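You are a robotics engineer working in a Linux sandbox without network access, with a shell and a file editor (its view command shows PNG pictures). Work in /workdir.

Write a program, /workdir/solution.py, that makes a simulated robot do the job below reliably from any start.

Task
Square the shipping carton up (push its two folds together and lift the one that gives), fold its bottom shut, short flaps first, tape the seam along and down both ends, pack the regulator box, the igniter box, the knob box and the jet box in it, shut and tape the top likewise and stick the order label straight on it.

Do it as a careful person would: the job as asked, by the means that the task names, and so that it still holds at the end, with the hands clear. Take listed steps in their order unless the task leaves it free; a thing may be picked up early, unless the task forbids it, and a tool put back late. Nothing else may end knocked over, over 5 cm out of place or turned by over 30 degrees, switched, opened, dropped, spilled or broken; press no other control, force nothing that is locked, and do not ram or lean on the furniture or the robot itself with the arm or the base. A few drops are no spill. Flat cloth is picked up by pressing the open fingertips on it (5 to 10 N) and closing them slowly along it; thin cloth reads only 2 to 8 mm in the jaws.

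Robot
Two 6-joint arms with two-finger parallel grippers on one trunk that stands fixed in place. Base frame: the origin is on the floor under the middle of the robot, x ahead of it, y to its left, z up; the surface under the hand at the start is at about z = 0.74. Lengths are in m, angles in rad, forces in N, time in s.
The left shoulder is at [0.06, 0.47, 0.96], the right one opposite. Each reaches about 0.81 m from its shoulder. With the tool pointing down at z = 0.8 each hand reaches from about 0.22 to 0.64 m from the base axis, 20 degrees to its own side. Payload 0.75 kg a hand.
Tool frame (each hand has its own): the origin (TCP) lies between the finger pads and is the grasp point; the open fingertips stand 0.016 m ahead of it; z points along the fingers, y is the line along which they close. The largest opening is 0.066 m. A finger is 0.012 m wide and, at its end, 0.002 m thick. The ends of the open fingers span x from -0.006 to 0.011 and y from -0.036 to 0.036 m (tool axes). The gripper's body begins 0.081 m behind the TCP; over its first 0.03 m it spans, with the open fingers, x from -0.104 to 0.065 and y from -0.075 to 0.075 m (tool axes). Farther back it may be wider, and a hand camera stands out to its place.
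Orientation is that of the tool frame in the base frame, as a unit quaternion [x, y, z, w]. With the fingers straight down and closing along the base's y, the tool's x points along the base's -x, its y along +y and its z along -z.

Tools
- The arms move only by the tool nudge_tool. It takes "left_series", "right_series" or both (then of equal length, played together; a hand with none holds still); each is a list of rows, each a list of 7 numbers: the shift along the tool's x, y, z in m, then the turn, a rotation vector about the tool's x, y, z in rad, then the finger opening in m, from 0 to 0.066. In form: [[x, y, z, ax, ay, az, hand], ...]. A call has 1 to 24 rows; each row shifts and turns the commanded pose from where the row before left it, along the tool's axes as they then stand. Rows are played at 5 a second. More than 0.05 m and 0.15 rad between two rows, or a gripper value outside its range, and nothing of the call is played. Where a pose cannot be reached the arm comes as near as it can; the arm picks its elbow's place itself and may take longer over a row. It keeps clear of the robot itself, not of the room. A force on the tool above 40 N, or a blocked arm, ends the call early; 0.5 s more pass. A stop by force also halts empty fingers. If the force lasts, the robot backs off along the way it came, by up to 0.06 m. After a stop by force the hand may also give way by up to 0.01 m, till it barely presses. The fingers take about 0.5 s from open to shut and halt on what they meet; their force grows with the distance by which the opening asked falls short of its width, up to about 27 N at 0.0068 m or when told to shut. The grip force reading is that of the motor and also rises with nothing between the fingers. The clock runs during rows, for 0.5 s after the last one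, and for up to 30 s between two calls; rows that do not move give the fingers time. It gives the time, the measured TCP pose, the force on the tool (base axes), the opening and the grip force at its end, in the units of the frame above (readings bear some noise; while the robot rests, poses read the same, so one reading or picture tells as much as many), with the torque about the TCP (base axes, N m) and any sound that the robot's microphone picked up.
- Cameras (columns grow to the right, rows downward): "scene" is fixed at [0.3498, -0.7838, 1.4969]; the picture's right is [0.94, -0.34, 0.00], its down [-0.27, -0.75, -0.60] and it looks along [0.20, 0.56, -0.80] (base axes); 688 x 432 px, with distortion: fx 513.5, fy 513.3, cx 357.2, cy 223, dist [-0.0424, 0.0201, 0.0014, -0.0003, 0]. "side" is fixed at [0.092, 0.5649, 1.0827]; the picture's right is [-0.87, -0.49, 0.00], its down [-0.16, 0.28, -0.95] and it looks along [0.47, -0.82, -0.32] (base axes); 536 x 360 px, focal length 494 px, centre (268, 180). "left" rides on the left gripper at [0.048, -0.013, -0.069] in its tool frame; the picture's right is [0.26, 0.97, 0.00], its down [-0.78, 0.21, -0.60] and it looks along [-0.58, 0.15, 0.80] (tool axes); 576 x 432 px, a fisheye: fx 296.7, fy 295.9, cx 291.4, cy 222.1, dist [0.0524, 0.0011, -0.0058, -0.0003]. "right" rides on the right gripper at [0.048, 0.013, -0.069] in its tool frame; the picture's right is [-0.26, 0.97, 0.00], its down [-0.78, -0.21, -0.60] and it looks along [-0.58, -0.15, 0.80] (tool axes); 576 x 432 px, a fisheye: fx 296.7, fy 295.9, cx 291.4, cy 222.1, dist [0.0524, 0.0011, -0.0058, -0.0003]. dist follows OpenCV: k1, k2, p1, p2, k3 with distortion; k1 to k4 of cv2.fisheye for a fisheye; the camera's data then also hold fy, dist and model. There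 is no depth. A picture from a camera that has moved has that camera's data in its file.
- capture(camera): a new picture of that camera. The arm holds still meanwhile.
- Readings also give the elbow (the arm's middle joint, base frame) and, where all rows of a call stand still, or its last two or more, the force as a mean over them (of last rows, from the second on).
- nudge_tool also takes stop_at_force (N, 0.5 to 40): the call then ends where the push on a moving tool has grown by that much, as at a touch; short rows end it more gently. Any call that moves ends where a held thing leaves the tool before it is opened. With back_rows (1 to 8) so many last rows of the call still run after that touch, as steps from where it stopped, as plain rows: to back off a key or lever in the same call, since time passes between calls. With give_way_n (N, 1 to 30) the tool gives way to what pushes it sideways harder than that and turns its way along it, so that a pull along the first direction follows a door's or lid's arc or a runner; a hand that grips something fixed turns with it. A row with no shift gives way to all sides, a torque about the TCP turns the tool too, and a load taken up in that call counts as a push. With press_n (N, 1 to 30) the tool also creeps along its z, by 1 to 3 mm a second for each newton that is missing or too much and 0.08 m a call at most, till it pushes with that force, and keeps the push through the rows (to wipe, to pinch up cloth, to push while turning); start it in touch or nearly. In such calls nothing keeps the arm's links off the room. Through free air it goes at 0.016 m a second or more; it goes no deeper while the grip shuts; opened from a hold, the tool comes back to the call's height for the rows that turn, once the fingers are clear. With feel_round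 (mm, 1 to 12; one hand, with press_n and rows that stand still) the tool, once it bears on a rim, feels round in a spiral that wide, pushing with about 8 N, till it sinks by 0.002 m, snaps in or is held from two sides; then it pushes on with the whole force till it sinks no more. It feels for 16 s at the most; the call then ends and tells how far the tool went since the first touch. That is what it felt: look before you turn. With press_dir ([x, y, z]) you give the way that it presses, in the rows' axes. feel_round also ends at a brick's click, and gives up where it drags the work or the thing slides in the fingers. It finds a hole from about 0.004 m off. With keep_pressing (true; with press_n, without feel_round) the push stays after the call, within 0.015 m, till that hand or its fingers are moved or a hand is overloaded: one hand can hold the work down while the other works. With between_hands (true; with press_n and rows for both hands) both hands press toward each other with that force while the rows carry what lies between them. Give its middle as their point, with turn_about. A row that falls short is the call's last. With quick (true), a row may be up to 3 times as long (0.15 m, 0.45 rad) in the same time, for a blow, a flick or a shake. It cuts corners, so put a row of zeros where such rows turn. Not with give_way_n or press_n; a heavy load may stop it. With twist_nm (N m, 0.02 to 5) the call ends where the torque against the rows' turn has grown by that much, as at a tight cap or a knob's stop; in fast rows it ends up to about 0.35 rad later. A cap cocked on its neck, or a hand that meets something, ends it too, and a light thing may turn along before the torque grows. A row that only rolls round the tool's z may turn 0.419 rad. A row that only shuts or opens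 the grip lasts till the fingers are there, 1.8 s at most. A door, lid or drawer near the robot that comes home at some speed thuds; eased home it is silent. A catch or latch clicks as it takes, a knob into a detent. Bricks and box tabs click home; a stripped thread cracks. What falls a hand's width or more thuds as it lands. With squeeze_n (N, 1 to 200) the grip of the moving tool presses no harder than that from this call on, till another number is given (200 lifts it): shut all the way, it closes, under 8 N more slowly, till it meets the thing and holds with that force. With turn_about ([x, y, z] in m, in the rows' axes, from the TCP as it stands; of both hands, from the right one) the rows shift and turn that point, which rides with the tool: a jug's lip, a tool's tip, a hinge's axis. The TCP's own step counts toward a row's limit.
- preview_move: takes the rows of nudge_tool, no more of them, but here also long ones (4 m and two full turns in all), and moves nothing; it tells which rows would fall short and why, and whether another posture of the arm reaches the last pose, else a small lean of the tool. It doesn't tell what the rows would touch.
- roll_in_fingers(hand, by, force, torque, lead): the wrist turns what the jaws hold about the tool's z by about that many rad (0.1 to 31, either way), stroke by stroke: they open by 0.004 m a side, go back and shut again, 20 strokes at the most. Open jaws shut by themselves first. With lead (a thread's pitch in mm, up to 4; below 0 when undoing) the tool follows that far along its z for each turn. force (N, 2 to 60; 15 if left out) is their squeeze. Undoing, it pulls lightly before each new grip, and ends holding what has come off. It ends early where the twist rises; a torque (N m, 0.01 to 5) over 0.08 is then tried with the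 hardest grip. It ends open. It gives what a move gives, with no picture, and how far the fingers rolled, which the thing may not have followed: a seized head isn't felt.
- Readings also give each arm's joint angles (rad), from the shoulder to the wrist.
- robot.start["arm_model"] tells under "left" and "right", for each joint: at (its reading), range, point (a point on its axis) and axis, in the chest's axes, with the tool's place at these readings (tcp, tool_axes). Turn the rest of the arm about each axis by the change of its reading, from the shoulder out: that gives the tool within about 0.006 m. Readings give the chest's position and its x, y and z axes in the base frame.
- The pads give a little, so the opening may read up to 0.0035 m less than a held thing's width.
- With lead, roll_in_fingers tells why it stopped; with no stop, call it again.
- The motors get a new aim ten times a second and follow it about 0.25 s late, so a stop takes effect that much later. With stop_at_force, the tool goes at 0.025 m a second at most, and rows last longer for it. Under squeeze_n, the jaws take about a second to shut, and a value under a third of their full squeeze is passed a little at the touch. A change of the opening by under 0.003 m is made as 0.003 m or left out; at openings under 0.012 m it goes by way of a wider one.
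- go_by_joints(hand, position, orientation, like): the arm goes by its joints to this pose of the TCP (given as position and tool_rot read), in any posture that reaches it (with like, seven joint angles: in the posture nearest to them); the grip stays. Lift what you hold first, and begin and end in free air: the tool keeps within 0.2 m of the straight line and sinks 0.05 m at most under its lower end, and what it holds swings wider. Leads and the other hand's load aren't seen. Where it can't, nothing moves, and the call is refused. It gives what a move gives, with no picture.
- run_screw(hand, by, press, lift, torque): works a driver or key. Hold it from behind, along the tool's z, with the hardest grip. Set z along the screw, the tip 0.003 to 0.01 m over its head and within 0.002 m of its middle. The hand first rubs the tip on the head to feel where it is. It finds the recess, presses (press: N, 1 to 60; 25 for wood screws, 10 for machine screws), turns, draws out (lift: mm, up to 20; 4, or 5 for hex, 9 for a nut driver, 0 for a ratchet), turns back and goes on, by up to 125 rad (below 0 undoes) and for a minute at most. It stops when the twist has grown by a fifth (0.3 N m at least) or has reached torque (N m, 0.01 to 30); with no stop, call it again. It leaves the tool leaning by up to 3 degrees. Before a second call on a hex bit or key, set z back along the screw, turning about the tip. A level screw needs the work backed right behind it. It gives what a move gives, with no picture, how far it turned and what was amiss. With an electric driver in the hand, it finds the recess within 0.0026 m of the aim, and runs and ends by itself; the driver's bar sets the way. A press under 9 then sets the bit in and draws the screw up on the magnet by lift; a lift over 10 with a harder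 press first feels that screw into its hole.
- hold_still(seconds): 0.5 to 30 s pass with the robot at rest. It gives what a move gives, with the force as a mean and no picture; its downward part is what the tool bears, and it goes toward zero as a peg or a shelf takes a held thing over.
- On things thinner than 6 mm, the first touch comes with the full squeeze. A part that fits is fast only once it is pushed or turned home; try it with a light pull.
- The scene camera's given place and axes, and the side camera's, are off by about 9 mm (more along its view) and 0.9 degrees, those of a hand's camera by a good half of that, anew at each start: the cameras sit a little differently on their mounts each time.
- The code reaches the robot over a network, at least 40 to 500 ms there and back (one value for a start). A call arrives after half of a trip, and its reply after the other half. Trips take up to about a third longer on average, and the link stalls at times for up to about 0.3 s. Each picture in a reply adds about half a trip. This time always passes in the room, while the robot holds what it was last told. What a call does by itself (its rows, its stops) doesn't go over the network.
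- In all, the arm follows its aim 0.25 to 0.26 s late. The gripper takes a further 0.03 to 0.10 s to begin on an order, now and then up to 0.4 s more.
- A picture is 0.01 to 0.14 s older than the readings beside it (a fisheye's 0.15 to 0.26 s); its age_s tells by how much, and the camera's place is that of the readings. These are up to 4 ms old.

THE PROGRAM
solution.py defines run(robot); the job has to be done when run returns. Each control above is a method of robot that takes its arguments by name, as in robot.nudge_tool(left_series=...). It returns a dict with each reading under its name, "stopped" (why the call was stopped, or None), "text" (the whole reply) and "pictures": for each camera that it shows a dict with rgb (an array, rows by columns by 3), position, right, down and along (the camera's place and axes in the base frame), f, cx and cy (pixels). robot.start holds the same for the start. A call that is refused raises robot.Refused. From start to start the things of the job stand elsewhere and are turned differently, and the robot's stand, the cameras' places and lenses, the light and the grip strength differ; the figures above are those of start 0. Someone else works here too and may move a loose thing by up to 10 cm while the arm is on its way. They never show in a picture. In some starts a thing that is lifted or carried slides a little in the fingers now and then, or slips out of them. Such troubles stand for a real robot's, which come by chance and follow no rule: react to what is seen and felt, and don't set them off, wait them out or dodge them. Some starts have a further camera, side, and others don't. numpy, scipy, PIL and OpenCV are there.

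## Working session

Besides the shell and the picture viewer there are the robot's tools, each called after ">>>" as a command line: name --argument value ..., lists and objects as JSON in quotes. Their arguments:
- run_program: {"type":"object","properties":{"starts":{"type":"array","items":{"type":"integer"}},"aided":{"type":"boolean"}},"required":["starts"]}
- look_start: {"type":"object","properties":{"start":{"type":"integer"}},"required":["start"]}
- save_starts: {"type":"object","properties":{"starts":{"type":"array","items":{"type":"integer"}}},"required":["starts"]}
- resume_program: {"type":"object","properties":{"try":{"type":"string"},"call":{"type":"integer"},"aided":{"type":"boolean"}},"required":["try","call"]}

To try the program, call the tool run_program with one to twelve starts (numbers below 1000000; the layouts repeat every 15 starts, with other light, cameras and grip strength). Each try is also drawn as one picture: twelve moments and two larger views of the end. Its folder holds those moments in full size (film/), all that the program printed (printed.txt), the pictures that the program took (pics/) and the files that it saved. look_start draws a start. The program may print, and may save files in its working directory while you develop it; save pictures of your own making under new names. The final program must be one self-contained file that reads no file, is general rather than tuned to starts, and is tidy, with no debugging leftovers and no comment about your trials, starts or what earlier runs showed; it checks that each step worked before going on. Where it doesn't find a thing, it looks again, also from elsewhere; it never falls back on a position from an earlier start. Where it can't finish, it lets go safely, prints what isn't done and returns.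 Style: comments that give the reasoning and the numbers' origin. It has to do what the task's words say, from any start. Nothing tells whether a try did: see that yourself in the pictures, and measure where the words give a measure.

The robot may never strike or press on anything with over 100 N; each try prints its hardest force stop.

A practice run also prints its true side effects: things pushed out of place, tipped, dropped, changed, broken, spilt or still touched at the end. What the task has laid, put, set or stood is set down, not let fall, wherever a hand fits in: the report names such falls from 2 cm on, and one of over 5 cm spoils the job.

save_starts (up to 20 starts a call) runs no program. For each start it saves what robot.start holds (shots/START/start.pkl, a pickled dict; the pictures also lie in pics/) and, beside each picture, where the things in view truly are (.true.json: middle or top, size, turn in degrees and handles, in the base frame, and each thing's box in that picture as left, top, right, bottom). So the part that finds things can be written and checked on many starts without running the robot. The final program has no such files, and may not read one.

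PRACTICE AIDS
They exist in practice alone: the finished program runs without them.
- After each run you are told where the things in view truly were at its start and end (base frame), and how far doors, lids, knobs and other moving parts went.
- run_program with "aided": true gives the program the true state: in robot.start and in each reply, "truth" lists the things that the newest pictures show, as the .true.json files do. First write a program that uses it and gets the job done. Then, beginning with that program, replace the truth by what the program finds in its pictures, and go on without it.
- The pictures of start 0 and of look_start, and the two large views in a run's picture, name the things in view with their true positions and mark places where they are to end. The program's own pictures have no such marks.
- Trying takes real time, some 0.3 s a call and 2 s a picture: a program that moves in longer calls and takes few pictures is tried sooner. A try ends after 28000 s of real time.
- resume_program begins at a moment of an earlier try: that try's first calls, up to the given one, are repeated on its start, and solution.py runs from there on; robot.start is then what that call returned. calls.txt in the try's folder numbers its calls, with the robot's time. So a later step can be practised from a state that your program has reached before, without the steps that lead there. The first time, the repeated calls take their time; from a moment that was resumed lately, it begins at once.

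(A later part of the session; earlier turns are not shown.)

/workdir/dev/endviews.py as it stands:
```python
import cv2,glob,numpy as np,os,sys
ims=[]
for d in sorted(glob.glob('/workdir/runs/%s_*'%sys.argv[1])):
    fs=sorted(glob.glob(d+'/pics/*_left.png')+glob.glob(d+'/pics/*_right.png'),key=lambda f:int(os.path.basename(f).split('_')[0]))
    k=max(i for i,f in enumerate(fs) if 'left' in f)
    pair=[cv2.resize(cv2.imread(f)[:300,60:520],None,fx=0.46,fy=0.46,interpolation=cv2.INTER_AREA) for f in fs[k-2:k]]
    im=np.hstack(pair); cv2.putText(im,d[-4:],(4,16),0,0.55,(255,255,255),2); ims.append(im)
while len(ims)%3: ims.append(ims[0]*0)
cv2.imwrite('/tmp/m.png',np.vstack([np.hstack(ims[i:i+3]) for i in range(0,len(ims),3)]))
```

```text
truly, at the end (base frame, m): shipping carton middle [0.439, -0.013, 0.792], turned -39.0 degrees; regulator box middle [0.435, -0.119, 0.766], turned 50.0 degrees; shipping carton inside top [0.384, -0.08, 0.748], turned -39.0 degrees; igniter box middle [0.435, -0.118, 0.8], turned -131.0 degrees; knob box middle [0.377, -0.073, 0.764], turned -40.0 degrees; jet box middle [0.382, -0.079, 0.796], turned 140.0 degrees; order label middle [0.412, -0.048, 0.845], turned -130.0 degrees; rack post middle [0.539, 0.493, 0.806], turned -90.0 degrees; brass thumb nut middle [0.354, 0.493, 0.761], turned -90.0 degrees; brass thumb nut middle [0.41, 0.493, 0.761], turned -90.0 degrees; rack post middle [0.539, 0.443, 0.806], turned -90.0 degrees; brass thumb nut middle [0.466, 0.493, 0.761], turned -90.0 degrees
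truly, parts that move: shipping carton left bottom flap turns from 90 (shut) to 0 (open) degrees: 0 at the start, 0 to 152.5 on the way, 89.7 at the end; shipping carton front bottom flap turns from 90 (shut) to 0 (open) degrees: 0 at the start, -1 to 90.3 on the way, 90 at the end; shipping carton left wall turns from 90 (shut) to 0 (open) degrees: 2 at the start, 2 to 135 on the way, 88 at the end; shipping carton left top flap turns from 90 (shut) to 0 (open) degrees: 0 at the start, 0 to 161.1 on the way, 90 at the end; shipping carton back bottom flap turns from 90 (shut) to 0 (open) degrees: 0 at the start, -1.2 to 90.3 on the way, 90 at the end; shipping carton front top flap turns from 90 (shut) to 0 (open) degrees: 0 at the start, -54 to 90.3 on the way, 90.3 at the end; shipping carton back wall turns from 90 (shut) to 0 (open) degrees: 178 at the start, 45 to 178 on the way, 92 at the end; shipping carton right bottom flap turns from 90 (shut) to 0 (open) degrees: -0 at the start, -0 to 158.7 on the way, 89.7 at the end
Mishap in 'pack the regulator box': stopped in row 3 (left hand): the held thing left the tool; the commanded pose is now the measured one
Mishap in 'pack the regulator box': the regulator box did not lie flat
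Mishap in 'pack the regulator box': the regulator box did not lie flat

start 1104: the program ran to its end; ended at 1408 s after 659 calls; force stops 0; side effects: none; picture: runs/150_start1104/film.png
truly, at the start (base frame, m): shipping carton middle [0.454, -0.134, 0.742], turned -90.0 degrees; regulator box middle [0.346, 0.039, 0.759], turned -180.0 degrees; shipping carton inside top [0.409, -0.134, 0.828], turned -90.0 degrees; igniter box middle [0.525, 0.033, 0.755], turned -83.0 degrees; knob box middle [0.381, 0.23, 0.759], turned 145.0 degrees; jet box middle [0.473, 0.181, 0.753], turned -9.0 degrees; order label middle [0.574, 0.142, 0.815], turned -90.0 degrees; shipping carton front bottom flap middle [0.36, -0.134, 0.742], turned to 0.0 degrees (shut 90.0, open 0.0); shipping carton left bottom flap middle [0.364, -0.098, 0.749], turned to 0.0 degrees (shut 90.0, open 0.0); shipping carton left wall middle [0.454, -0.098, 0.749], turned to 2.0 degrees (shut 90.0, open 0.0); shipping carton back bottom flap middle [0.36, -0.303, 0.752], turned to 0.0 degrees (shut 90.0, open 0.0); shipping carton back wall middle [0.454, -0.303, 0.752], turned to 178.0 degrees (shut 90.0, open 0.0); shipping carton right bottom flap middle [0.364, -0.339, 0.745], turned to -0.0 degrees (shut 90.0, open 0.0); shipping carton left top flap middle [0.544, -0.098, 0.749], turned to 0.0 degrees (shut 90.0, open 0.0); shipping carton front top flap middle [0.548, -0.134, 0.742], turned to 0.0 degrees (shut 90.0, open 0.0); shipping carton right wall middle [0.454, -0.339, 0.745], turned to 2.0 degrees (shut 90.0, open 0.0)
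truly, at the end (base frame, m): shipping carton middle [0.461, 0.001, 0.792], turned -42.0 degrees; regulator box middle [0.451, -0.107, 0.766], turned 47.0 degrees; shipping carton inside top [0.403, -0.063, 0.748], turned -42.0 degrees; igniter box middle [0.451, -0.107, 0.8], turned -132.0 degrees; knob box middle [0.394, -0.058, 0.764], turned 136.0 degrees; jet box middle [0.4, -0.062, 0.796], turned -43.0 degrees; order label middle [0.431, -0.03, 0.845], turned -133.0 degrees; rack post middle [0.489, 0.493, 0.806], turned -90.0 degrees; rack post middle [0.489, 0.443, 0.806], turned -90.0 degrees
truly, parts that move: shipping carton front bottom flap turns from 90 (shut) to 0 (open) degrees: 0 at the start, -2.8 to 90.3 on the way, 90 at the end; shipping carton left bottom flap turns from 90 (shut) to 0 (open) degrees: 0 at the start, 0 to 158.5 on the way, 89.7 at the end; shipping carton left wall turns from 90 (shut) to 0 (open) degrees: 2 at the start, 2 to 135 on the way, 87.9 at the end; shipping carton back bottom flap turns from 90 (shut) to 0 (open) degrees: 0 at the start, -0.3 to 90.3 on the way, 90 at the end; shipping carton back wall turns from 90 (shut) to 0 (open) degrees: 178 at the start, 45 to 178 on the way, 92.1 at the end; shipping carton right bottom flap turns from 90 (shut) to 0 (open) degrees: -0 at the start, -0 to 155.9 on the way, 89.7 at the end; shipping carton left top flap turns from 90 (shut) to 0 (open) degrees: 0 at the start, 0 to 161.4 on the way, 90.6 at the end; shipping carton front top flap turns from 90 (shut) to 0 (open) degrees: 0 at the start, -52.4 to 90.3 on the way, 90.3 at the end

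start 1105: the program ran to its end; ended at 1516 s after 683 calls; force stops 0; side effects: none; picture: runs/150_start1105/film.png
truly, at the start (base frame, m): shipping carton middle [0.448, -0.143, 0.742], turned -92.0 degrees; regulator box middle [0.369, 0.103, 0.759], turned -36.0 degrees; shipping carton inside top [0.403, -0.141, 0.828], turned -92.0 degrees; igniter box middle [0.41, 0.286, 0.755], turned -32.0 degrees; knob box middle [0.475, 0.046, 0.759], turned 136.0 degrees; jet box middle [0.562, 0.074, 0.753], turned 86.0 degrees; order label middle [0.537, 0.233, 0.815], turned -107.0 degrees; shipping carton left bottom flap middle [0.359, -0.105, 0.749], turned to 0.0 degrees (shut 90.0, open 0.0); shipping carton front bottom flap middle [0.354, -0.14, 0.742], turned to 0.0 degrees (shut 90.0, open 0.0); shipping carton left wall middle [0.449, -0.108, 0.749], turned to 2.0 degrees (shut 90.0, open 0.0); shipping carton back bottom flap middle [0.348, -0.309, 0.752], turned to 0.0 degrees (shut 90.0, open 0.0); label feeder middle [0.562, 0.226, 0.777], turned -107.0 degrees; shipping carton back wall middle [0.442, -0.313, 0.752], turned to 178.0 degrees (shut 90.0, open 0.0); shipping carton right bottom flap middle [0.351, -0.345, 0.745], turned to -0.0 degrees (shut 90.0, open 0.0); shipping carton left top flap middle [0.539, -0.111, 0.749], turned to 0.0 degrees (shut 90.0, open 0.0); shipping carton right wall middle [0.441, -0.348, 0.745], turned to 2.0 degrees (shut 90.0, open 0.0)
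truly, at the end (base frame, m): shipping carton middle [0.453, -0.005, 0.792], turned -40.0 degrees; regulator box middle [0.447, -0.11, 0.766], turned -130.0 degrees; shipping carton inside top [0.397, -0.072, 0.748], turned -40.0 degrees; igniter box middle [0.447, -0.113, 0.8], turned -131.0 degrees; knob box middle [0.388, -0.064, 0.764], turned 51.0 degrees; jet box middle [0.394, -0.068, 0.796], turned 142.0 degrees; order label middle [0.426, -0.04, 0.845], turned -130.0 degrees; rack post middle [0.489, 0.443, 0.806], turned -90.0 degrees
truly, parts that move: shipping carton left bottom flap turns from 90 (shut) to 0 (open) degrees: 0 at the start, 0 to 159.6 on the way, 89.7 at the end; shipping carton front bottom flap turns from 90 (shut) to 0 (open) degrees: 0 at the start, -2.6 to 90.3 on the way, 90 at the end; shipping carton left wall turns from 90 (shut) to 0 (open) degrees: 2 at the start, 2 to 135 on the way, 87.9 at the end; shipping carton back bottom flap turns from 90 (shut) to 0 (open) degrees: 0 at the start, -2.1 to 90.3 on the way, 90 at the end; shipping carton back wall turns from 90 (shut) to 0 (open) degrees: 178 at the start, 45 to 178 on the way, 92.1 at the end; shipping carton right bottom flap turns from 90 (shut) to 0 (open) degrees: -0 at the start, -0 to 162.2 on the way, 89.7 at the end; shipping carton left top flap turns from 90 (shut) to 0 (open) degrees: 0 at the start, 0 to 161.4 on the way, 91.5 at the end; shipping carton right wall turns from 90 (shut) to 0 (open) degrees: 2 at the start, 2 to 135 on the way, 87.9 at the end
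Mishap in 'make room': the knob box was not gripped

start 1106: the program ran to its end; ended at 1445 s after 648 calls; force stops 0; side effects: none; picture: runs/150_start1106/film.png
truly, at the start (base frame, m): shipping carton middle [0.419, -0.263, 0.742], turned -84.0 degrees; regulator box middle [0.398, -0.045, 0.759], turned 137.0 degrees; shipping carton inside top [0.374, -0.267, 0.828], turned -84.0 degrees; igniter box middle [0.47, 0.119, 0.755], turned -91.0 degrees; knob box middle [0.497, -0.049, 0.759], turned 96.0 degrees; jet box middle [0.335, 0.115, 0.753], turned -176.0 degrees; order label middle [0.574, 0.042, 0.815], turned -90.0 degrees; shipping carton left wall middle [0.415, -0.228, 0.749], turned to 2.0 degrees (shut 90.0, open 0.0); shipping carton front bottom flap middle [0.325, -0.272, 0.742], turned to 0.0 degrees (shut 90.0, open 0.0); shipping carton left bottom flap middle [0.326, -0.237, 0.749], turned to 0.0 degrees (shut 90.0, open 0.0); shipping carton back wall middle [0.436, -0.432, 0.752], turned to 178.0 degrees (shut 90.0, open 0.0); shipping carton back bottom flap middle [0.342, -0.441, 0.752], turned to 0.0 degrees (shut 90.0, open 0.0); shipping carton left top flap middle [0.505, -0.219, 0.749], turned to 0.0 degrees (shut 90.0, open 0.0); shipping carton front top flap middle [0.512, -0.254, 0.742], turned to 0.0 degrees (shut 90.0, open 0.0); shipping carton right wall middle [0.439, -0.467, 0.745], turned to 2.0 degrees (shut 90.0, open 0.0); shipping carton back top flap middle [0.529, -0.423, 0.752], turned to 0.0 degrees (shut 90.0, open 0.0)
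truly, at the end (base frame, m): shipping carton middle [0.446, -0.009, 0.792], turned -39.0 degrees; regulator box middle [0.444, -0.114, 0.766], turned -128.0 degrees; igniter box middle [0.444, -0.117, 0.8], turned -128.0 degrees; knob box middle [0.383, -0.068, 0.765], turned 51.0 degrees; jet box middle [0.388, -0.075, 0.796], turned 142.0 degrees; order label middle [0.42, -0.043, 0.845], turned -129.0 degrees; rack post middle [0.489, 0.393, 0.806], turned -90.0 degrees; rack post middle [0.489, 0.343, 0.806], turned -90.0 degrees; short burner tube middle [0.39, 0.524, 0.749], turned -90.0 degrees; brass thumb nut middle [0.36, 0.393, 0.761], turned -90.0 degrees; short burner tube middle [0.39, 0.464, 0.749], turned -89.0 degrees; brass thumb nut middle [0.416, 0.393, 0.761], turned -90.0 degrees
truly, parts that move: shipping carton left wall turns from 90 (shut) to 0 (open) degrees: 2 at the start, 2 to 135 on the way, 87.9 at the end; shipping carton front bottom flap turns from 90 (shut) to 0 (open) degrees: 0 at the start, -2.3 to 90.3 on the way, 90 at the end; shipping carton left bottom flap turns from 90 (shut) to 0 (open) degrees: 0 at the start, 0 to 163.6 on the way, 89.7 at the end; shipping carton back wall turns from 90 (shut) to 0 (open) degrees: 178 at the start, 45 to 178 on the way, 92.1 at the end; shipping carton back bottom flap turns from 90 (shut) to 0 (open) degrees: 0 at the start, -1.5 to 90.3 on the way, 90 at the end; shipping carton left top flap turns from 90 (shut) to 0 (open) degrees: 0 at the start, 0 to 159.1 on the way, 90 at the end; shipping carton front top flap turns from 90 (shut) to 0 (open) degrees: 0 at the start, -51.3 to 90.3 on the way, 90.3 at the end; shipping carton right wall turns from 90 (shut) to 0 (open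) degrees: 2 at the start, 2 to 135 on the way, 87.9 at the end

start 1107: the program ran to its end; ended at 1742 s after 738 calls; force stops 0; side effects: none; picture: runs/150_start1107/film.png
truly, at the start (base frame, m): shipping carton middle [0.383, -0.103, 0.742], turned -81.0 degrees; regulator box middle [0.384, 0.077, 0.759], turned -101.0 degrees; shipping carton inside top [0.339, -0.11, 0.828], turned -81.0 degrees; igniter box middle [0.414, 0.276, 0.755], turned -82.0 degrees; knob box middle [0.55, 0.029, 0.759], turned 5.0 degrees; jet box middle [0.409, 0.191, 0.753], turned -116.0 degrees; order label middle [0.572, 0.134, 0.815], turned -88.0 degrees; shipping carton left bottom flap middle [0.289, -0.082, 0.749], turned to 0.0 degrees (shut 90.0, open 0.0); shipping carton front bottom flap middle [0.29, -0.118, 0.742], turned to 0.0 degrees (shut 90.0, open 0.0); shipping carton left wall middle [0.377, -0.068, 0.749], turned to 2.0 degrees (shut 90.0, open 0.0); label feeder middle [0.598, 0.135, 0.777], turned -88.0 degrees; shipping carton back bottom flap middle [0.318, -0.285, 0.752], turned to 0.0 degrees (shut 90.0, open 0.0); shipping carton back wall middle [0.41, -0.27, 0.752], turned to 178.0 degrees (shut 90.0, open 0.0); shipping carton left top flap middle [0.466, -0.054, 0.749], turned to 0.0 degrees (shut 90.0, open 0.0); shipping carton front top flap middle [0.476, -0.088, 0.742], turned to 0.0 degrees (shut 90.0, open 0.0); rack post middle [0.489, 0.443, 0.806], turned -90.0 degrees
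truly, at the end (base frame, m): shipping carton middle [0.465, 0.002, 0.792], turned -42.0 degrees; regulator box middle [0.456, -0.108, 0.766], turned 48.0 degrees; shipping carton inside top [0.407, -0.062, 0.748], turned -42.0 degrees; igniter box middle [0.454, -0.104, 0.8], turned 49.0 degrees; knob box middle [0.4, -0.059, 0.764], turned -41.0 degrees; jet box middle [0.403, -0.057, 0.796], turned -41.0 degrees; order label middle [0.434, -0.032, 0.845], turned -135.0 degrees; rack post middle [0.489, 0.493, 0.806], turned -90.0 degrees; rack post middle [0.489, 0.443, 0.806], turned -90.0 degrees; brass thumb nut middle [0.36, 0.493, 0.761], turned -90.0 degrees; brass thumb nut middle [0.416, 0.493, 0.761], turned -90.0 degrees; brass thumb nut middle [0.304, 0.493, 0.761], turned -90.0 degrees; short burner tube middle [0.39, 0.564, 0.749], turned -89.0 degrees; parts board middle [0.399, 0.469, 0.753], turned -90.0 degrees
truly, parts that move: shipping carton left bottom flap turns from 90 (shut) to 0 (open) degrees: 0 at the start, 0 to 166.6 on the way, 89.7 at the end; shipping carton front bottom flap turns from 90 (shut) to 0 (open) degrees: 0 at the start, -2.5 to 90.4 on the way, 90 at the end; shipping carton left wall turns from 90 (shut) to 0 (open) degrees: 2 at the start, 2 to 135 on the way, 87.9 at the end; shipping carton back bottom flap turns from 90 (shut) to 0 (open) degrees: 0 at the start, -2.4 to 90.4 on the way, 90 at the end; shipping carton back wall turns from 90 (shut) to 0 (open) degrees: 178 at the start, 45 to 178 on the way, 92.1 at the end; shipping carton left top flap turns from 90 (shut) to 0 (open) degrees: 0 at the start, 0 to 159.7 on the way, 91.5 at the end; shipping carton front top flap turns from 90 (shut) to 0 (open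) degrees: 0 at the start, -51.7 to 90.3 on the way, 90.3 at the end; shipping carton back top flap turns from 90 (shut) to 0 (open) degrees: 0 at the start, -48.8 to 90.3 on the way, 89.8 at the end
Mishap in 'shut and tape the bottom': the tape has not taken

start 1108: the program ran to its end; ended at 1445 s after 645 calls; force stops 0; side effects: none; picture: runs/150_start1108/film.png
truly, at the start (base frame, m): shipping carton middle [0.497, -0.247, 0.742], turned -107.0 degrees; regulator box middle [0.402, -0.04, 0.759], turned -92.0 degrees; shipping carton inside top [0.454, -0.234, 0.828], turned -107.0 degrees; igniter box middle [0.379, 0.078, 0.755], turned 89.0 degrees; knob box middle [0.462, 0.196, 0.759], turned 114.0 degrees; jet box middle [0.562, 0.179, 0.753], turned 103.0 degrees; order label middle [0.575, 0.039, 0.815], turned -98.0 degrees; shipping carton front bottom flap middle [0.407, -0.22, 0.742], turned to 0.0 degrees (shut 90.0, open 0.0); shipping carton left bottom flap middle [0.421, -0.188, 0.749], turned to 0.0 degrees (shut 90.0, open 0.0); shipping carton left wall middle [0.507, -0.213, 0.749], turned to 2.0 degrees (shut 90.0, open 0.0); shipping carton back bottom flap middle [0.359, -0.383, 0.752], turned to 0.0 degrees (shut 90.0, open 0.0); shipping carton back wall middle [0.449, -0.41, 0.752], turned to 178.0 degrees (shut 90.0, open 0.0); shipping carton right bottom flap middle [0.353, -0.418, 0.745], turned to -0.0 degrees (shut 90.0, open 0.0); label feeder middle [0.6, 0.036, 0.777], turned -98.0 degrees; shipping carton right wall middle [0.439, -0.444, 0.745], turned to 2.0 degrees (shut 90.0, open 0.0); shipping carton left top flap middle [0.593, -0.239, 0.749], turned to 0.0 degrees (shut 90.0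, open 0.0)
truly, at the end (base frame, m): shipping carton middle [0.471, -0.018, 0.792], turned -44.0 degrees; regulator box middle [0.455, -0.125, 0.766], turned -134.0 degrees; igniter box middle [0.458, -0.128, 0.8], turned 45.0 degrees; knob box middle [0.402, -0.074, 0.764], turned -45.0 degrees; jet box middle [0.404, -0.078, 0.796], turned 136.0 degrees; order label middle [0.439, -0.048, 0.845], turned -136.0 degrees; rack post middle [0.489, 0.393, 0.806], turned -90.0 degrees; rack post middle [0.489, 0.343, 0.806], turned -90.0 degrees; short burner tube middle [0.39, 0.524, 0.749], turned -90.0 degrees; brass thumb nut middle [0.36, 0.393, 0.761], turned -90.0 degrees; short burner tube middle [0.39, 0.464, 0.749], turned -89.0 degrees; brass thumb nut middle [0.416, 0.393, 0.761], turned -90.0 degrees; brass thumb nut middle [0.304, 0.393, 0.761], turned -90.0 degrees
truly, parts that move: shipping carton front bottom flap turns from 90 (shut) to 0 (open) degrees: 0 at the start, -2.3 to 90.4 on the way, 90 at the end; shipping carton left bottom flap turns from 90 (shut) to 0 (open) degrees: 0 at the start, 0 to 162.5 on the way, 89.7 at the end; shipping carton left wall turns from 90 (shut) to 0 (open) degrees: 2 at the start, 2 to 135 on the way, 87.8 at the end; shipping carton back bottom flap turns from 90 (shut) to 0 (open) degrees: 0 at the start, -1.4 to 90.3 on the way, 90 at the end; shipping carton back wall turns from 90 (shut) to 0 (open) degrees: 178 at the start, 45 to 178 on the way, 92.2 at the end; shipping carton right bottom flap turns from 90 (shut) to 0 (open) degrees: -0 at the start, -0 to 159.7 on the way, 89.7 at the end; shipping carton right wall turns from 90 (shut) to 0 (open) degrees: 2 at the start, 2 to 135 on the way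, 87.8 at the end; shipping carton left top flap turns from 90 (shut) to 0 (open) degrees: 0 at the start, 0 to 160.2 on the way, 90 at the end
Mishap in 'make room': stopped in row 7 (left hand): the held thing left the tool; the commanded pose is now the measured one

start 1109: the program ran to its end; ended at 1406 s after 635 calls; force stops 0; side effects: none; picture: runs/150_start1109/film.png
truly, at the start (base frame, m): shipping carton middle [0.428, -0.145, 0.742], turned -71.0 degrees; regulator box middle [0.356, 0.224, 0.759], turned 67.0 degrees; shipping carton inside top [0.386, -0.159, 0.828], turned -71.0 degrees; igniter box middle [0.318, 0.096, 0.755], turned 166.0 degrees; knob box middle [0.45, 0.053, 0.759], turned -161.0 degrees; jet box middle [0.475, 0.161, 0.753], turned -37.0 degrees; order label middle [0.576, 0.143, 0.815], turned -98.0 degrees; shipping carton left bottom flap middle [0.331, -0.14, 0.749], turned to 0.0 degrees (shut 90.0, open 0.0); shipping carton front bottom flap middle [0.339, -0.175, 0.742], turned to 0.0 degrees (shut 90.0, open 0.0); shipping carton left wall middle [0.417, -0.112, 0.749], turned to 2.0 degrees (shut 90.0, open 0.0); shipping carton back bottom flap middle [0.394, -0.336, 0.752], turned to 0.0 degrees (shut 90.0, open 0.0); shipping carton back wall middle [0.483, -0.306, 0.752], turned to 178.0 degrees (shut 90.0, open 0.0); shipping carton left top flap middle [0.502, -0.083, 0.749], turned to 0.0 degrees (shut 90.0, open 0.0); shipping carton front top flap middle [0.517, -0.115, 0.742], turned to 0.0 degrees (shut 90.0, open 0.0); shipping carton right bottom flap middle [0.409, -0.368, 0.745], turned to -0.0 degrees (shut 90.0, open 0.0); shipping carton back top flap middle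 [0.571, -0.275, 0.752], turned to 0.0 degrees (shut 90.0, open 0.0)
truly, at the end (base frame, m): shipping carton middle [0.446, -0.01, 0.792], turned -39.0 degrees; regulator box middle [0.441, -0.112, 0.766], turned 51.0 degrees; shipping carton inside top [0.391, -0.077, 0.748], turned -39.0 degrees; igniter box middle [0.443, -0.115, 0.8], turned 51.0 degrees; knob box middle [0.384, -0.066, 0.764], turned -39.0 degrees; jet box middle [0.388, -0.074, 0.796], turned -39.0 degrees; order label middle [0.421, -0.041, 0.845], turned -129.0 degrees; rack post middle [0.489, 0.493, 0.806], turned -90.0 degrees; rack post middle [0.489, 0.443, 0.806], turned -90.0 degrees; brass thumb nut middle [0.36, 0.493, 0.761], turned -90.0 degrees; parts board middle [0.399, 0.469, 0.753], turned -90.0 degrees
truly, parts that move: shipping carton left bottom flap turns from 90 (shut) to 0 (open) degrees: 0 at the start, 0 to 153.1 on the way, 89.7 at the end; shipping carton front bottom flap turns from 90 (shut) to 0 (open) degrees: 0 at the start, -1.7 to 90.3 on the way, 90 at the end; shipping carton left wall turns from 90 (shut) to 0 (open) degrees: 2 at the start, 2 to 135 on the way, 87.9 at the end; shipping carton back bottom flap turns from 90 (shut) to 0 (open) degrees: 0 at the start, -2.8 to 90.3 on the way, 90 at the end; shipping carton back wall turns from 90 (shut) to 0 (open) degrees: 178 at the start, 45 to 178 on the way, 92.1 at the end; shipping carton left top flap turns from 90 (shut) to 0 (open) degrees: 0 at the start, 0 to 161.3 on the way, 90 at the end; shipping carton front top flap turns from 90 (shut) to 0 (open) degrees: 0 at the start, -55.2 to 90.3 on the way, 90.3 at the end; shipping carton right bottom flap turns from 90 (shut) to 0 (open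) degrees: -0 at the start, -0 to 160.4 on the way, 89.7 at the end

start 1110: the program ran to its end; ended at 1504 s after 687 calls; force stops 0; side effects: none; picture: runs/150_start1110/film.png
truly, at the start (base frame, m): shipping carton middle [0.57, -0.259, 0.742], turned -93.0 degrees; regulator box middle [0.443, 0.027, 0.759], turned 161.0 degrees; shipping carton inside top [0.526, -0.256, 0.828], turned -93.0 degrees; igniter box middle [0.352, 0.095, 0.755], turned -6.0 degrees; knob box middle [0.566, -0.071, 0.759], turned -98.0 degrees; jet box middle [0.452, 0.194, 0.753], turned 140.0 degrees; order label middle [0.542, 0.068, 0.815], turned -92.0 degrees; shipping carton left bottom flap middle [0.482, -0.219, 0.749], turned to 0.0 degrees (shut 90.0, open 0.0); shipping carton front bottom flap middle [0.476, -0.254, 0.742], turned to 0.0 degrees (shut 90.0, open 0.0); label feeder middle [0.568, 0.068, 0.777], turned -92.0 degrees; shipping carton left wall middle [0.572, -0.224, 0.749], turned to 2.0 degrees (shut 90.0, open 0.0); shipping carton back bottom flap middle [0.467, -0.423, 0.752], turned to 0.0 degrees (shut 90.0, open 0.0); rack post middle [0.539, 0.343, 0.806], turned -90.0 degrees; brass thumb nut middle [0.354, 0.393, 0.761], turned -90.0 degrees; parts board middle [0.449, 0.369, 0.753], turned -90.0 degrees; brass thumb nut middle [0.41, 0.393, 0.761], turned -90.0 degrees
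truly, at the end (base frame, m): shipping carton middle [0.448, -0.005, 0.792], turned -41.0 degrees; regulator box middle [0.44, -0.112, 0.766], turned -131.0 degrees; shipping carton inside top [0.391, -0.071, 0.748], turned -41.0 degrees; igniter box middle [0.442, -0.111, 0.8], turned -131.0 degrees; knob box middle [0.386, -0.064, 0.764], turned -131.0 degrees; jet box middle [0.387, -0.067, 0.796], turned 138.0 degrees; order label middle [0.419, -0.038, 0.845], turned -131.0 degrees; rack post middle [0.539, 0.393, 0.806], turned -90.0 degrees; brass thumb nut middle [0.41, 0.393, 0.761], turned -90.0 degrees
truly, parts that move: shipping carton left bottom flap turns from 90 (shut) to 0 (open) degrees: 0 at the start, 0 to 155.5 on the way, 89.7 at the end; shipping carton front bottom flap turns from 90 (shut) to 0 (open) degrees: 0 at the start, -2.6 to 90.3 on the way, 90 at the end; shipping carton left wall turns from 90 (shut) to 0 (open) degrees: 2 at the start, 2 to 135 on the way, 87.8 at the end; shipping carton back bottom flap turns from 90 (shut) to 0 (open) degrees: 0 at the start, -1.5 to 90.3 on the way, 90 at the end; shipping carton right bottom flap turns from 90 (shut) to 0 (open) degrees: -0 at the start, -0 to 158.4 on the way, 89.7 at the end; shipping carton back wall turns from 90 (shut) to 0 (open) degrees: 178 at the start, 45 to 178 on the way, 92.2 at the end; shipping carton left top flap turns from 90 (shut) to 0 (open) degrees: 0 at the start, 0 to 159.5 on the way, 90.5 at the end; shipping carton front top flap turns from 90 (shut) to 0 (open) degrees: 0 at the start, -53 to 90.3 on the way, 90.3 at the end

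start 1111: the program ran to its end; ended at 1438 s after 646 calls; force stops 0; side effects: none; picture: runs/150_start1111/film.png
truly, at the start (base frame, m): shipping carton middle [0.404, -0.049, 0.742], turned -91.0 degrees; regulator box middle [0.357, 0.283, 0.759], turned -21.0 degrees; shipping carton inside top [0.36, -0.048, 0.828], turned -91.0 degrees; igniter box middle [0.485, 0.325, 0.755], turned 178.0 degrees; knob box middle [0.428, 0.171, 0.759], turned 69.0 degrees; jet box middle [0.328, 0.143, 0.753], turned 31.0 degrees; order label middle [0.567, 0.304, 0.815], turned -99.0 degrees; shipping carton left bottom flap middle [0.315, -0.011, 0.749], turned to 0.0 degrees (shut 90.0, open 0.0); shipping carton front bottom flap middle [0.311, -0.046, 0.742], turned to 0.0 degrees (shut 90.0, open 0.0); shipping carton left wall middle [0.405, -0.013, 0.749], turned to 2.0 degrees (shut 90.0, open 0.0); shipping carton back bottom flap middle [0.307, -0.216, 0.752], turned to 0.0 degrees (shut 90.0, open 0.0); shipping carton back wall middle [0.4, -0.218, 0.752], turned to 178.0 degrees (shut 90.0, open 0.0); shipping carton left top flap middle [0.495, -0.016, 0.749], turned to 0.0 degrees (shut 90.0, open 0.0); shipping carton front top flap middle [0.498, -0.051, 0.742], turned to 0.0 degrees (shut 90.0, open 0.0); label feeder middle [0.592, 0.3, 0.777], turned -99.0 degrees; shipping carton back top flap middle [0.494, -0.221, 0.752], turned to 0.0 degrees (shut 90.0, open 0.0)
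truly, at the end (base frame, m): shipping carton middle [0.449, -0.005, 0.792], turned -42.0 degrees; regulator box middle [0.44, -0.114, 0.766], turned 48.0 degrees; shipping carton inside top [0.391, -0.069, 0.748], turned -42.0 degrees; igniter box middle [0.441, -0.113, 0.8], turned -132.0 degrees; knob box middle [0.384, -0.066, 0.764], turned -134.0 degrees; jet box middle [0.39, -0.068, 0.796], turned 137.0 degrees; order label middle [0.422, -0.038, 0.845], turned -132.0 degrees; rack post middle [0.489, 0.543, 0.806], turned -90.0 degrees; rack post middle [0.489, 0.593, 0.806], turned -90.0 degrees; brass thumb nut middle [0.36, 0.593, 0.761], turned -90.0 degrees; brass thumb nut middle [0.416, 0.593, 0.761], turned -90.0 degrees; brass thumb nut middle [0.304, 0.593, 0.761], turned -90.0 degrees
truly, parts that move: shipping carton left bottom flap turns from 90 (shut) to 0 (open) degrees: 0 at the start, 0 to 164.7 on the way, 89.7 at the end; shipping carton front bottom flap turns from 90 (shut) to 0 (open) degrees: 0 at the start, -2 to 90.4 on the way, 90 at the end; shipping carton left wall turns from 90 (shut) to 0 (open) degrees: 2 at the start, 2 to 135 on the way, 87.9 at the end; shipping carton back bottom flap turns from 90 (shut) to 0 (open) degrees: 0 at the start, -2.1 to 90.3 on the way, 90 at the end; shipping carton back wall turns from 90 (shut) to 0 (open) degrees: 178 at the start, 45 to 178 on the way, 92.1 at the end; shipping carton left top flap turns from 90 (shut) to 0 (open) degrees: 0 at the start, 0 to 160.1 on the way, 90.8 at the end; shipping carton front top flap turns from 90 (shut) to 0 (open) degrees: 0 at the start, -50.5 to 90.3 on the way, 90.3 at the end; shipping carton back top flap turns from 90 (shut) to 0 (open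) degrees: 0 at the start, -47.2 to 90.3 on the way, 89.7 at the end
```

```bash
cd /workdir && python3 dev/endviews.py 150
```

```text
(no output)
```

View /tmp/m.png

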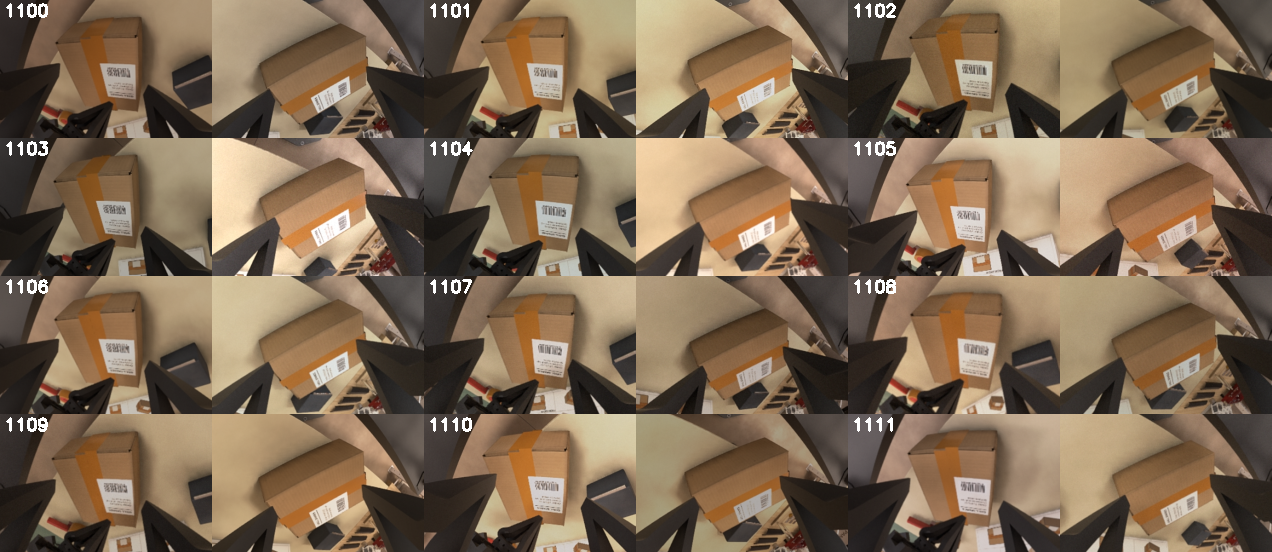

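View /workdir/runs/150_start1107/film.png

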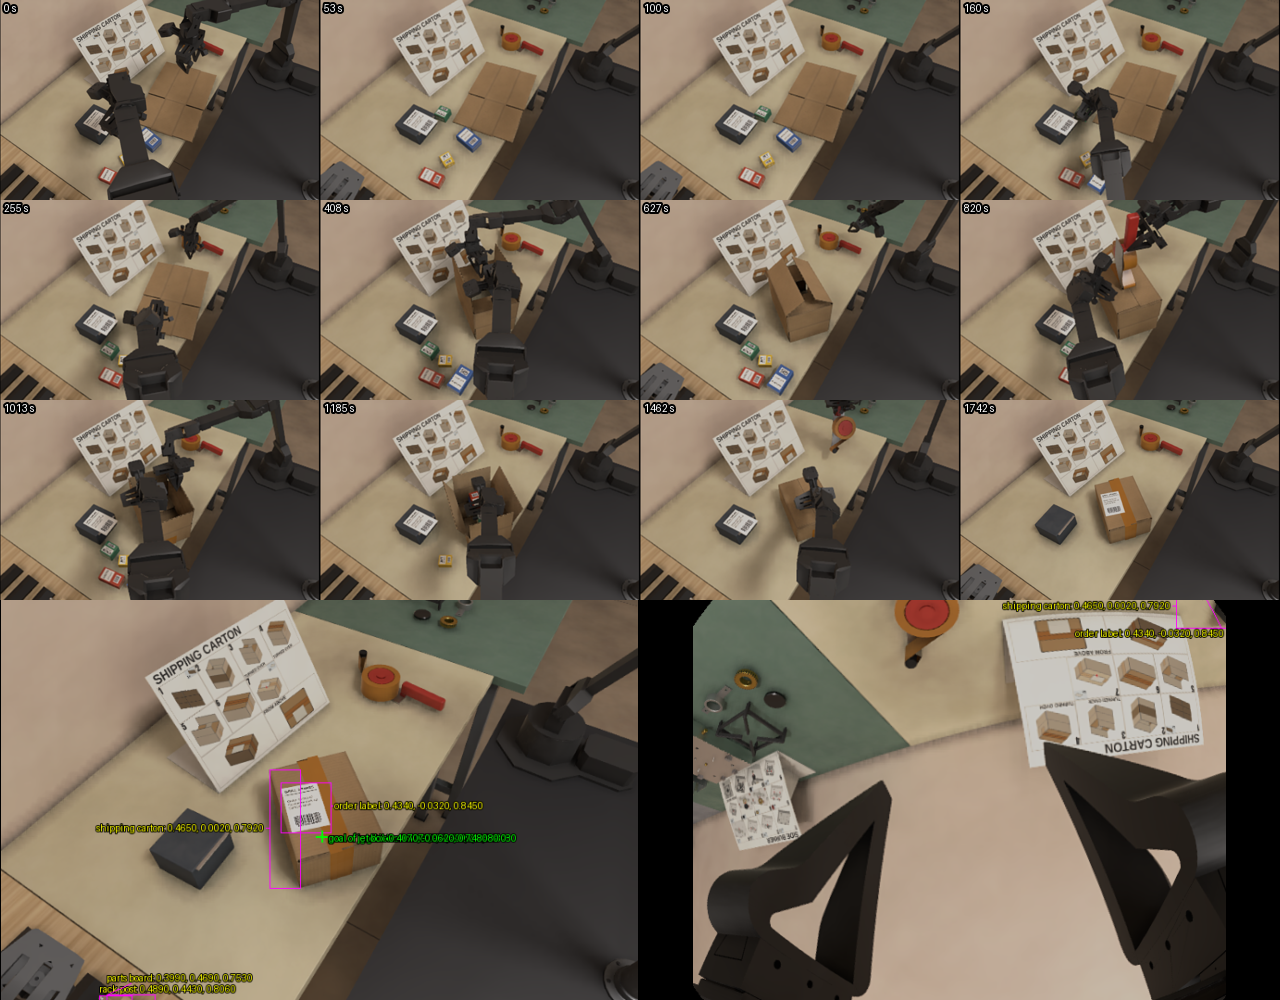

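View /workdir/runs/150_start1103/film.png

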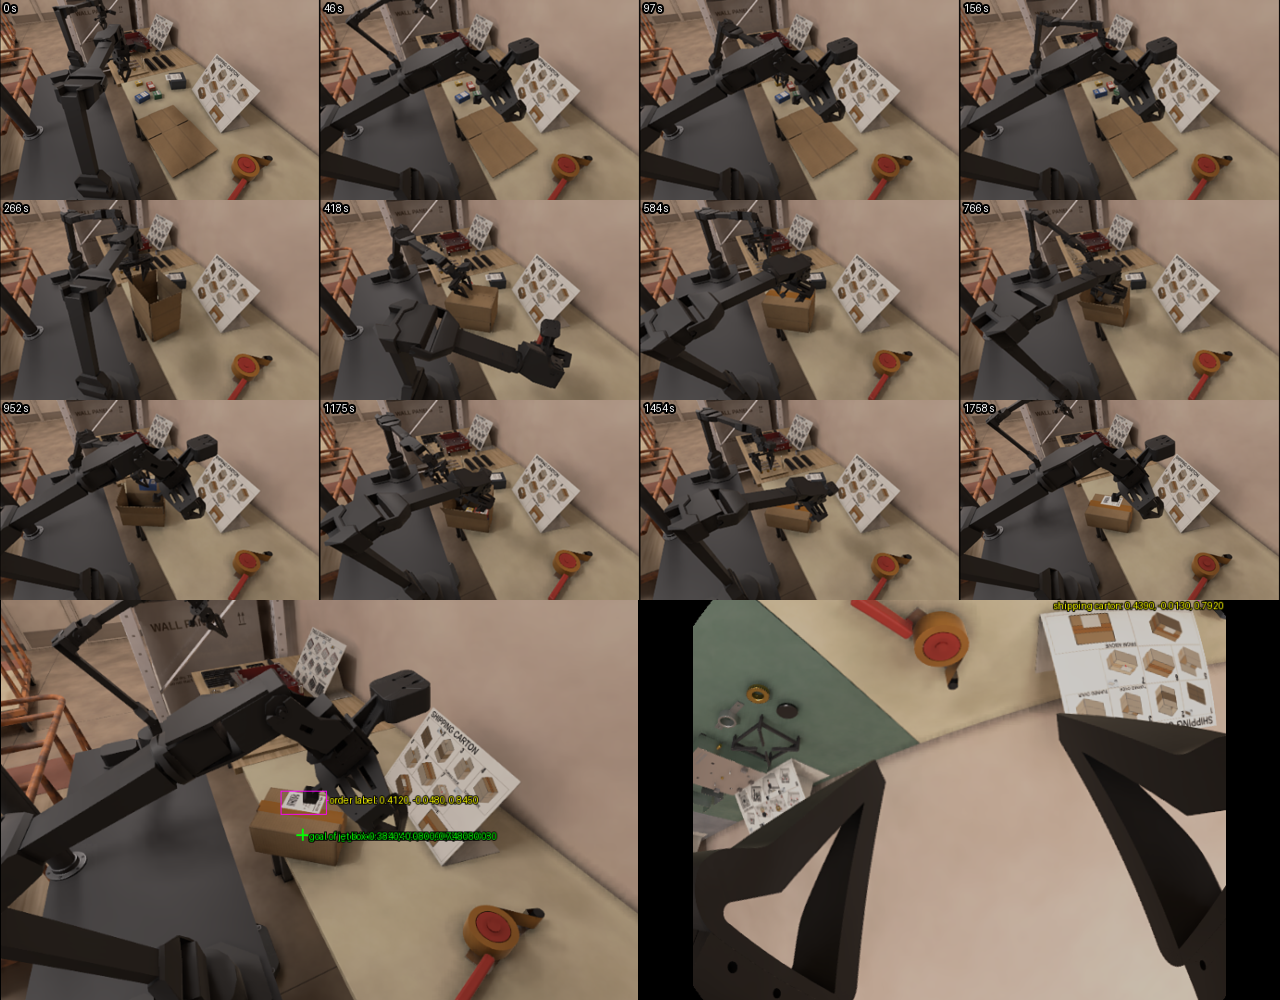

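```bash
cd /workdir && cmp solution.py runs/150_start1111/solution.py && echo same; grep -n -i -E "open\(|pickle|truth|start [0-9]|earlier run|trial|#D|TODO|imwrite|np\.load" solution.py | head; grep -n "^import\|^from" solution.py; sed -n 1,40p solution.py; grep -n "def sealed" -A32 solution.py
```

```text
same
9:import copy
10:import re
11:from contextlib import suppress
12:from functools import partial
13:from itertools import product
15:import cv2
16:import numpy as np
17:from scipy.spatial.transform import Rotation
"""Erect a shipping carton, tape its bottom, pack four boxes, tape its top and label it.

The hand cameras first find the things, and the arms are calibrated on those same pictures.
JOB, at the end of the file, then lists the steps, each with a look that checks it.

Lengths are in m. Angles are in degrees wherever a helper such as heading() or
turn() takes them; joint angles and rotation vectors are in rad.
"""
import copy
import re
from contextlib import suppress
from functools import partial
from itertools import product

import cv2
import numpy as np
from scipy.spatial.transform import Rotation

X, Y, Z = np.eye(3)
TABLE = 0.74   # height of the work surface, from the robot's description


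class Trouble(Exception):
    """A step cannot be done or did not work."""


# ---------------------------------------------------------------- geometry

def unit(v):
    return np.asarray(v, float) / np.linalg.norm(v)


def cos(deg):
    return np.cos(np.radians(deg))


def sin(deg):
    return np.sin(np.radians(deg))


1996:def sealed(rig):
1997-    """Whether one strip of tape is seen along the whole seam and 30 mm or more down both end walls."""
1998-    carton = rig.things["carton"]
1999-    carton, shots = examine(rig, carton.altered(slice(4, 8), 90), carton.altered(slice(4, 8), (50, 90, 50, 90)))
2000-    shares = [tape_along(shots, np.linspace(carton.at(-0.116), carton.at(0.116)), carton.v)]
2001-    for arm in rig.arms:
2002-        shot = rig.view(arm, carton.at(0.27 * arm.sign, -0.02, 0.11), carton.at(0.1 * arm.sign))
2003-        ends = [carton.at((HALF_LONG + CARD) * arm.sign, 0, up) for up in (-0.016, -0.036)]
2004-        shares.append(tape_along([shot], np.linspace(*ends), carton.v))
2005-    return rig.strip_whole and min(shares) > 0.7
2006-
2007-
2008-# ---------------------------------------------------------------- the boxes
2009-
2010-# Two stacks on the seam's line, clear of the left short flap's swing (which comes within 0.04 of the middle).
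2011-# For each box: its place along the seam, the box below, and whether it lies across the seam.
2012-PACKING = {"regulator box": (-0.065, None, 0), "igniter box": (-0.066, "regulator box", 0),
2013-           "knob box": (0.014, None, 0), "jet box": (0.008, "knob box", 1)}
2014-
2015-
2016-def box_grip(box, course, tilt, slide=0.0):
2017-    """A grip on a box's upper 20 mm, as a tool pose in the box's own axes.
2018-    The hand leans by 'tilt' toward its bulky side."""
2019-    a = heading(course)
2020-    point = Z * max(box.size[2] - 0.02, 0.01) + a * slide
2021-    return tipped(point, frame(-Z * cos(tilt) - a * sin(tilt), left_of(a), a))
2022-
2023-
2024-def breadth(box, closing):
2025-    """How far apart the fingers, 12 mm wide, meet a box when they shut along a direction in its axes."""
2026-    side = np.abs(closing[:2]).argmax()
2027-    return (box.size[side] + 0.012 * abs(closing[1 - side])) / abs(closing[side])
2028-
```

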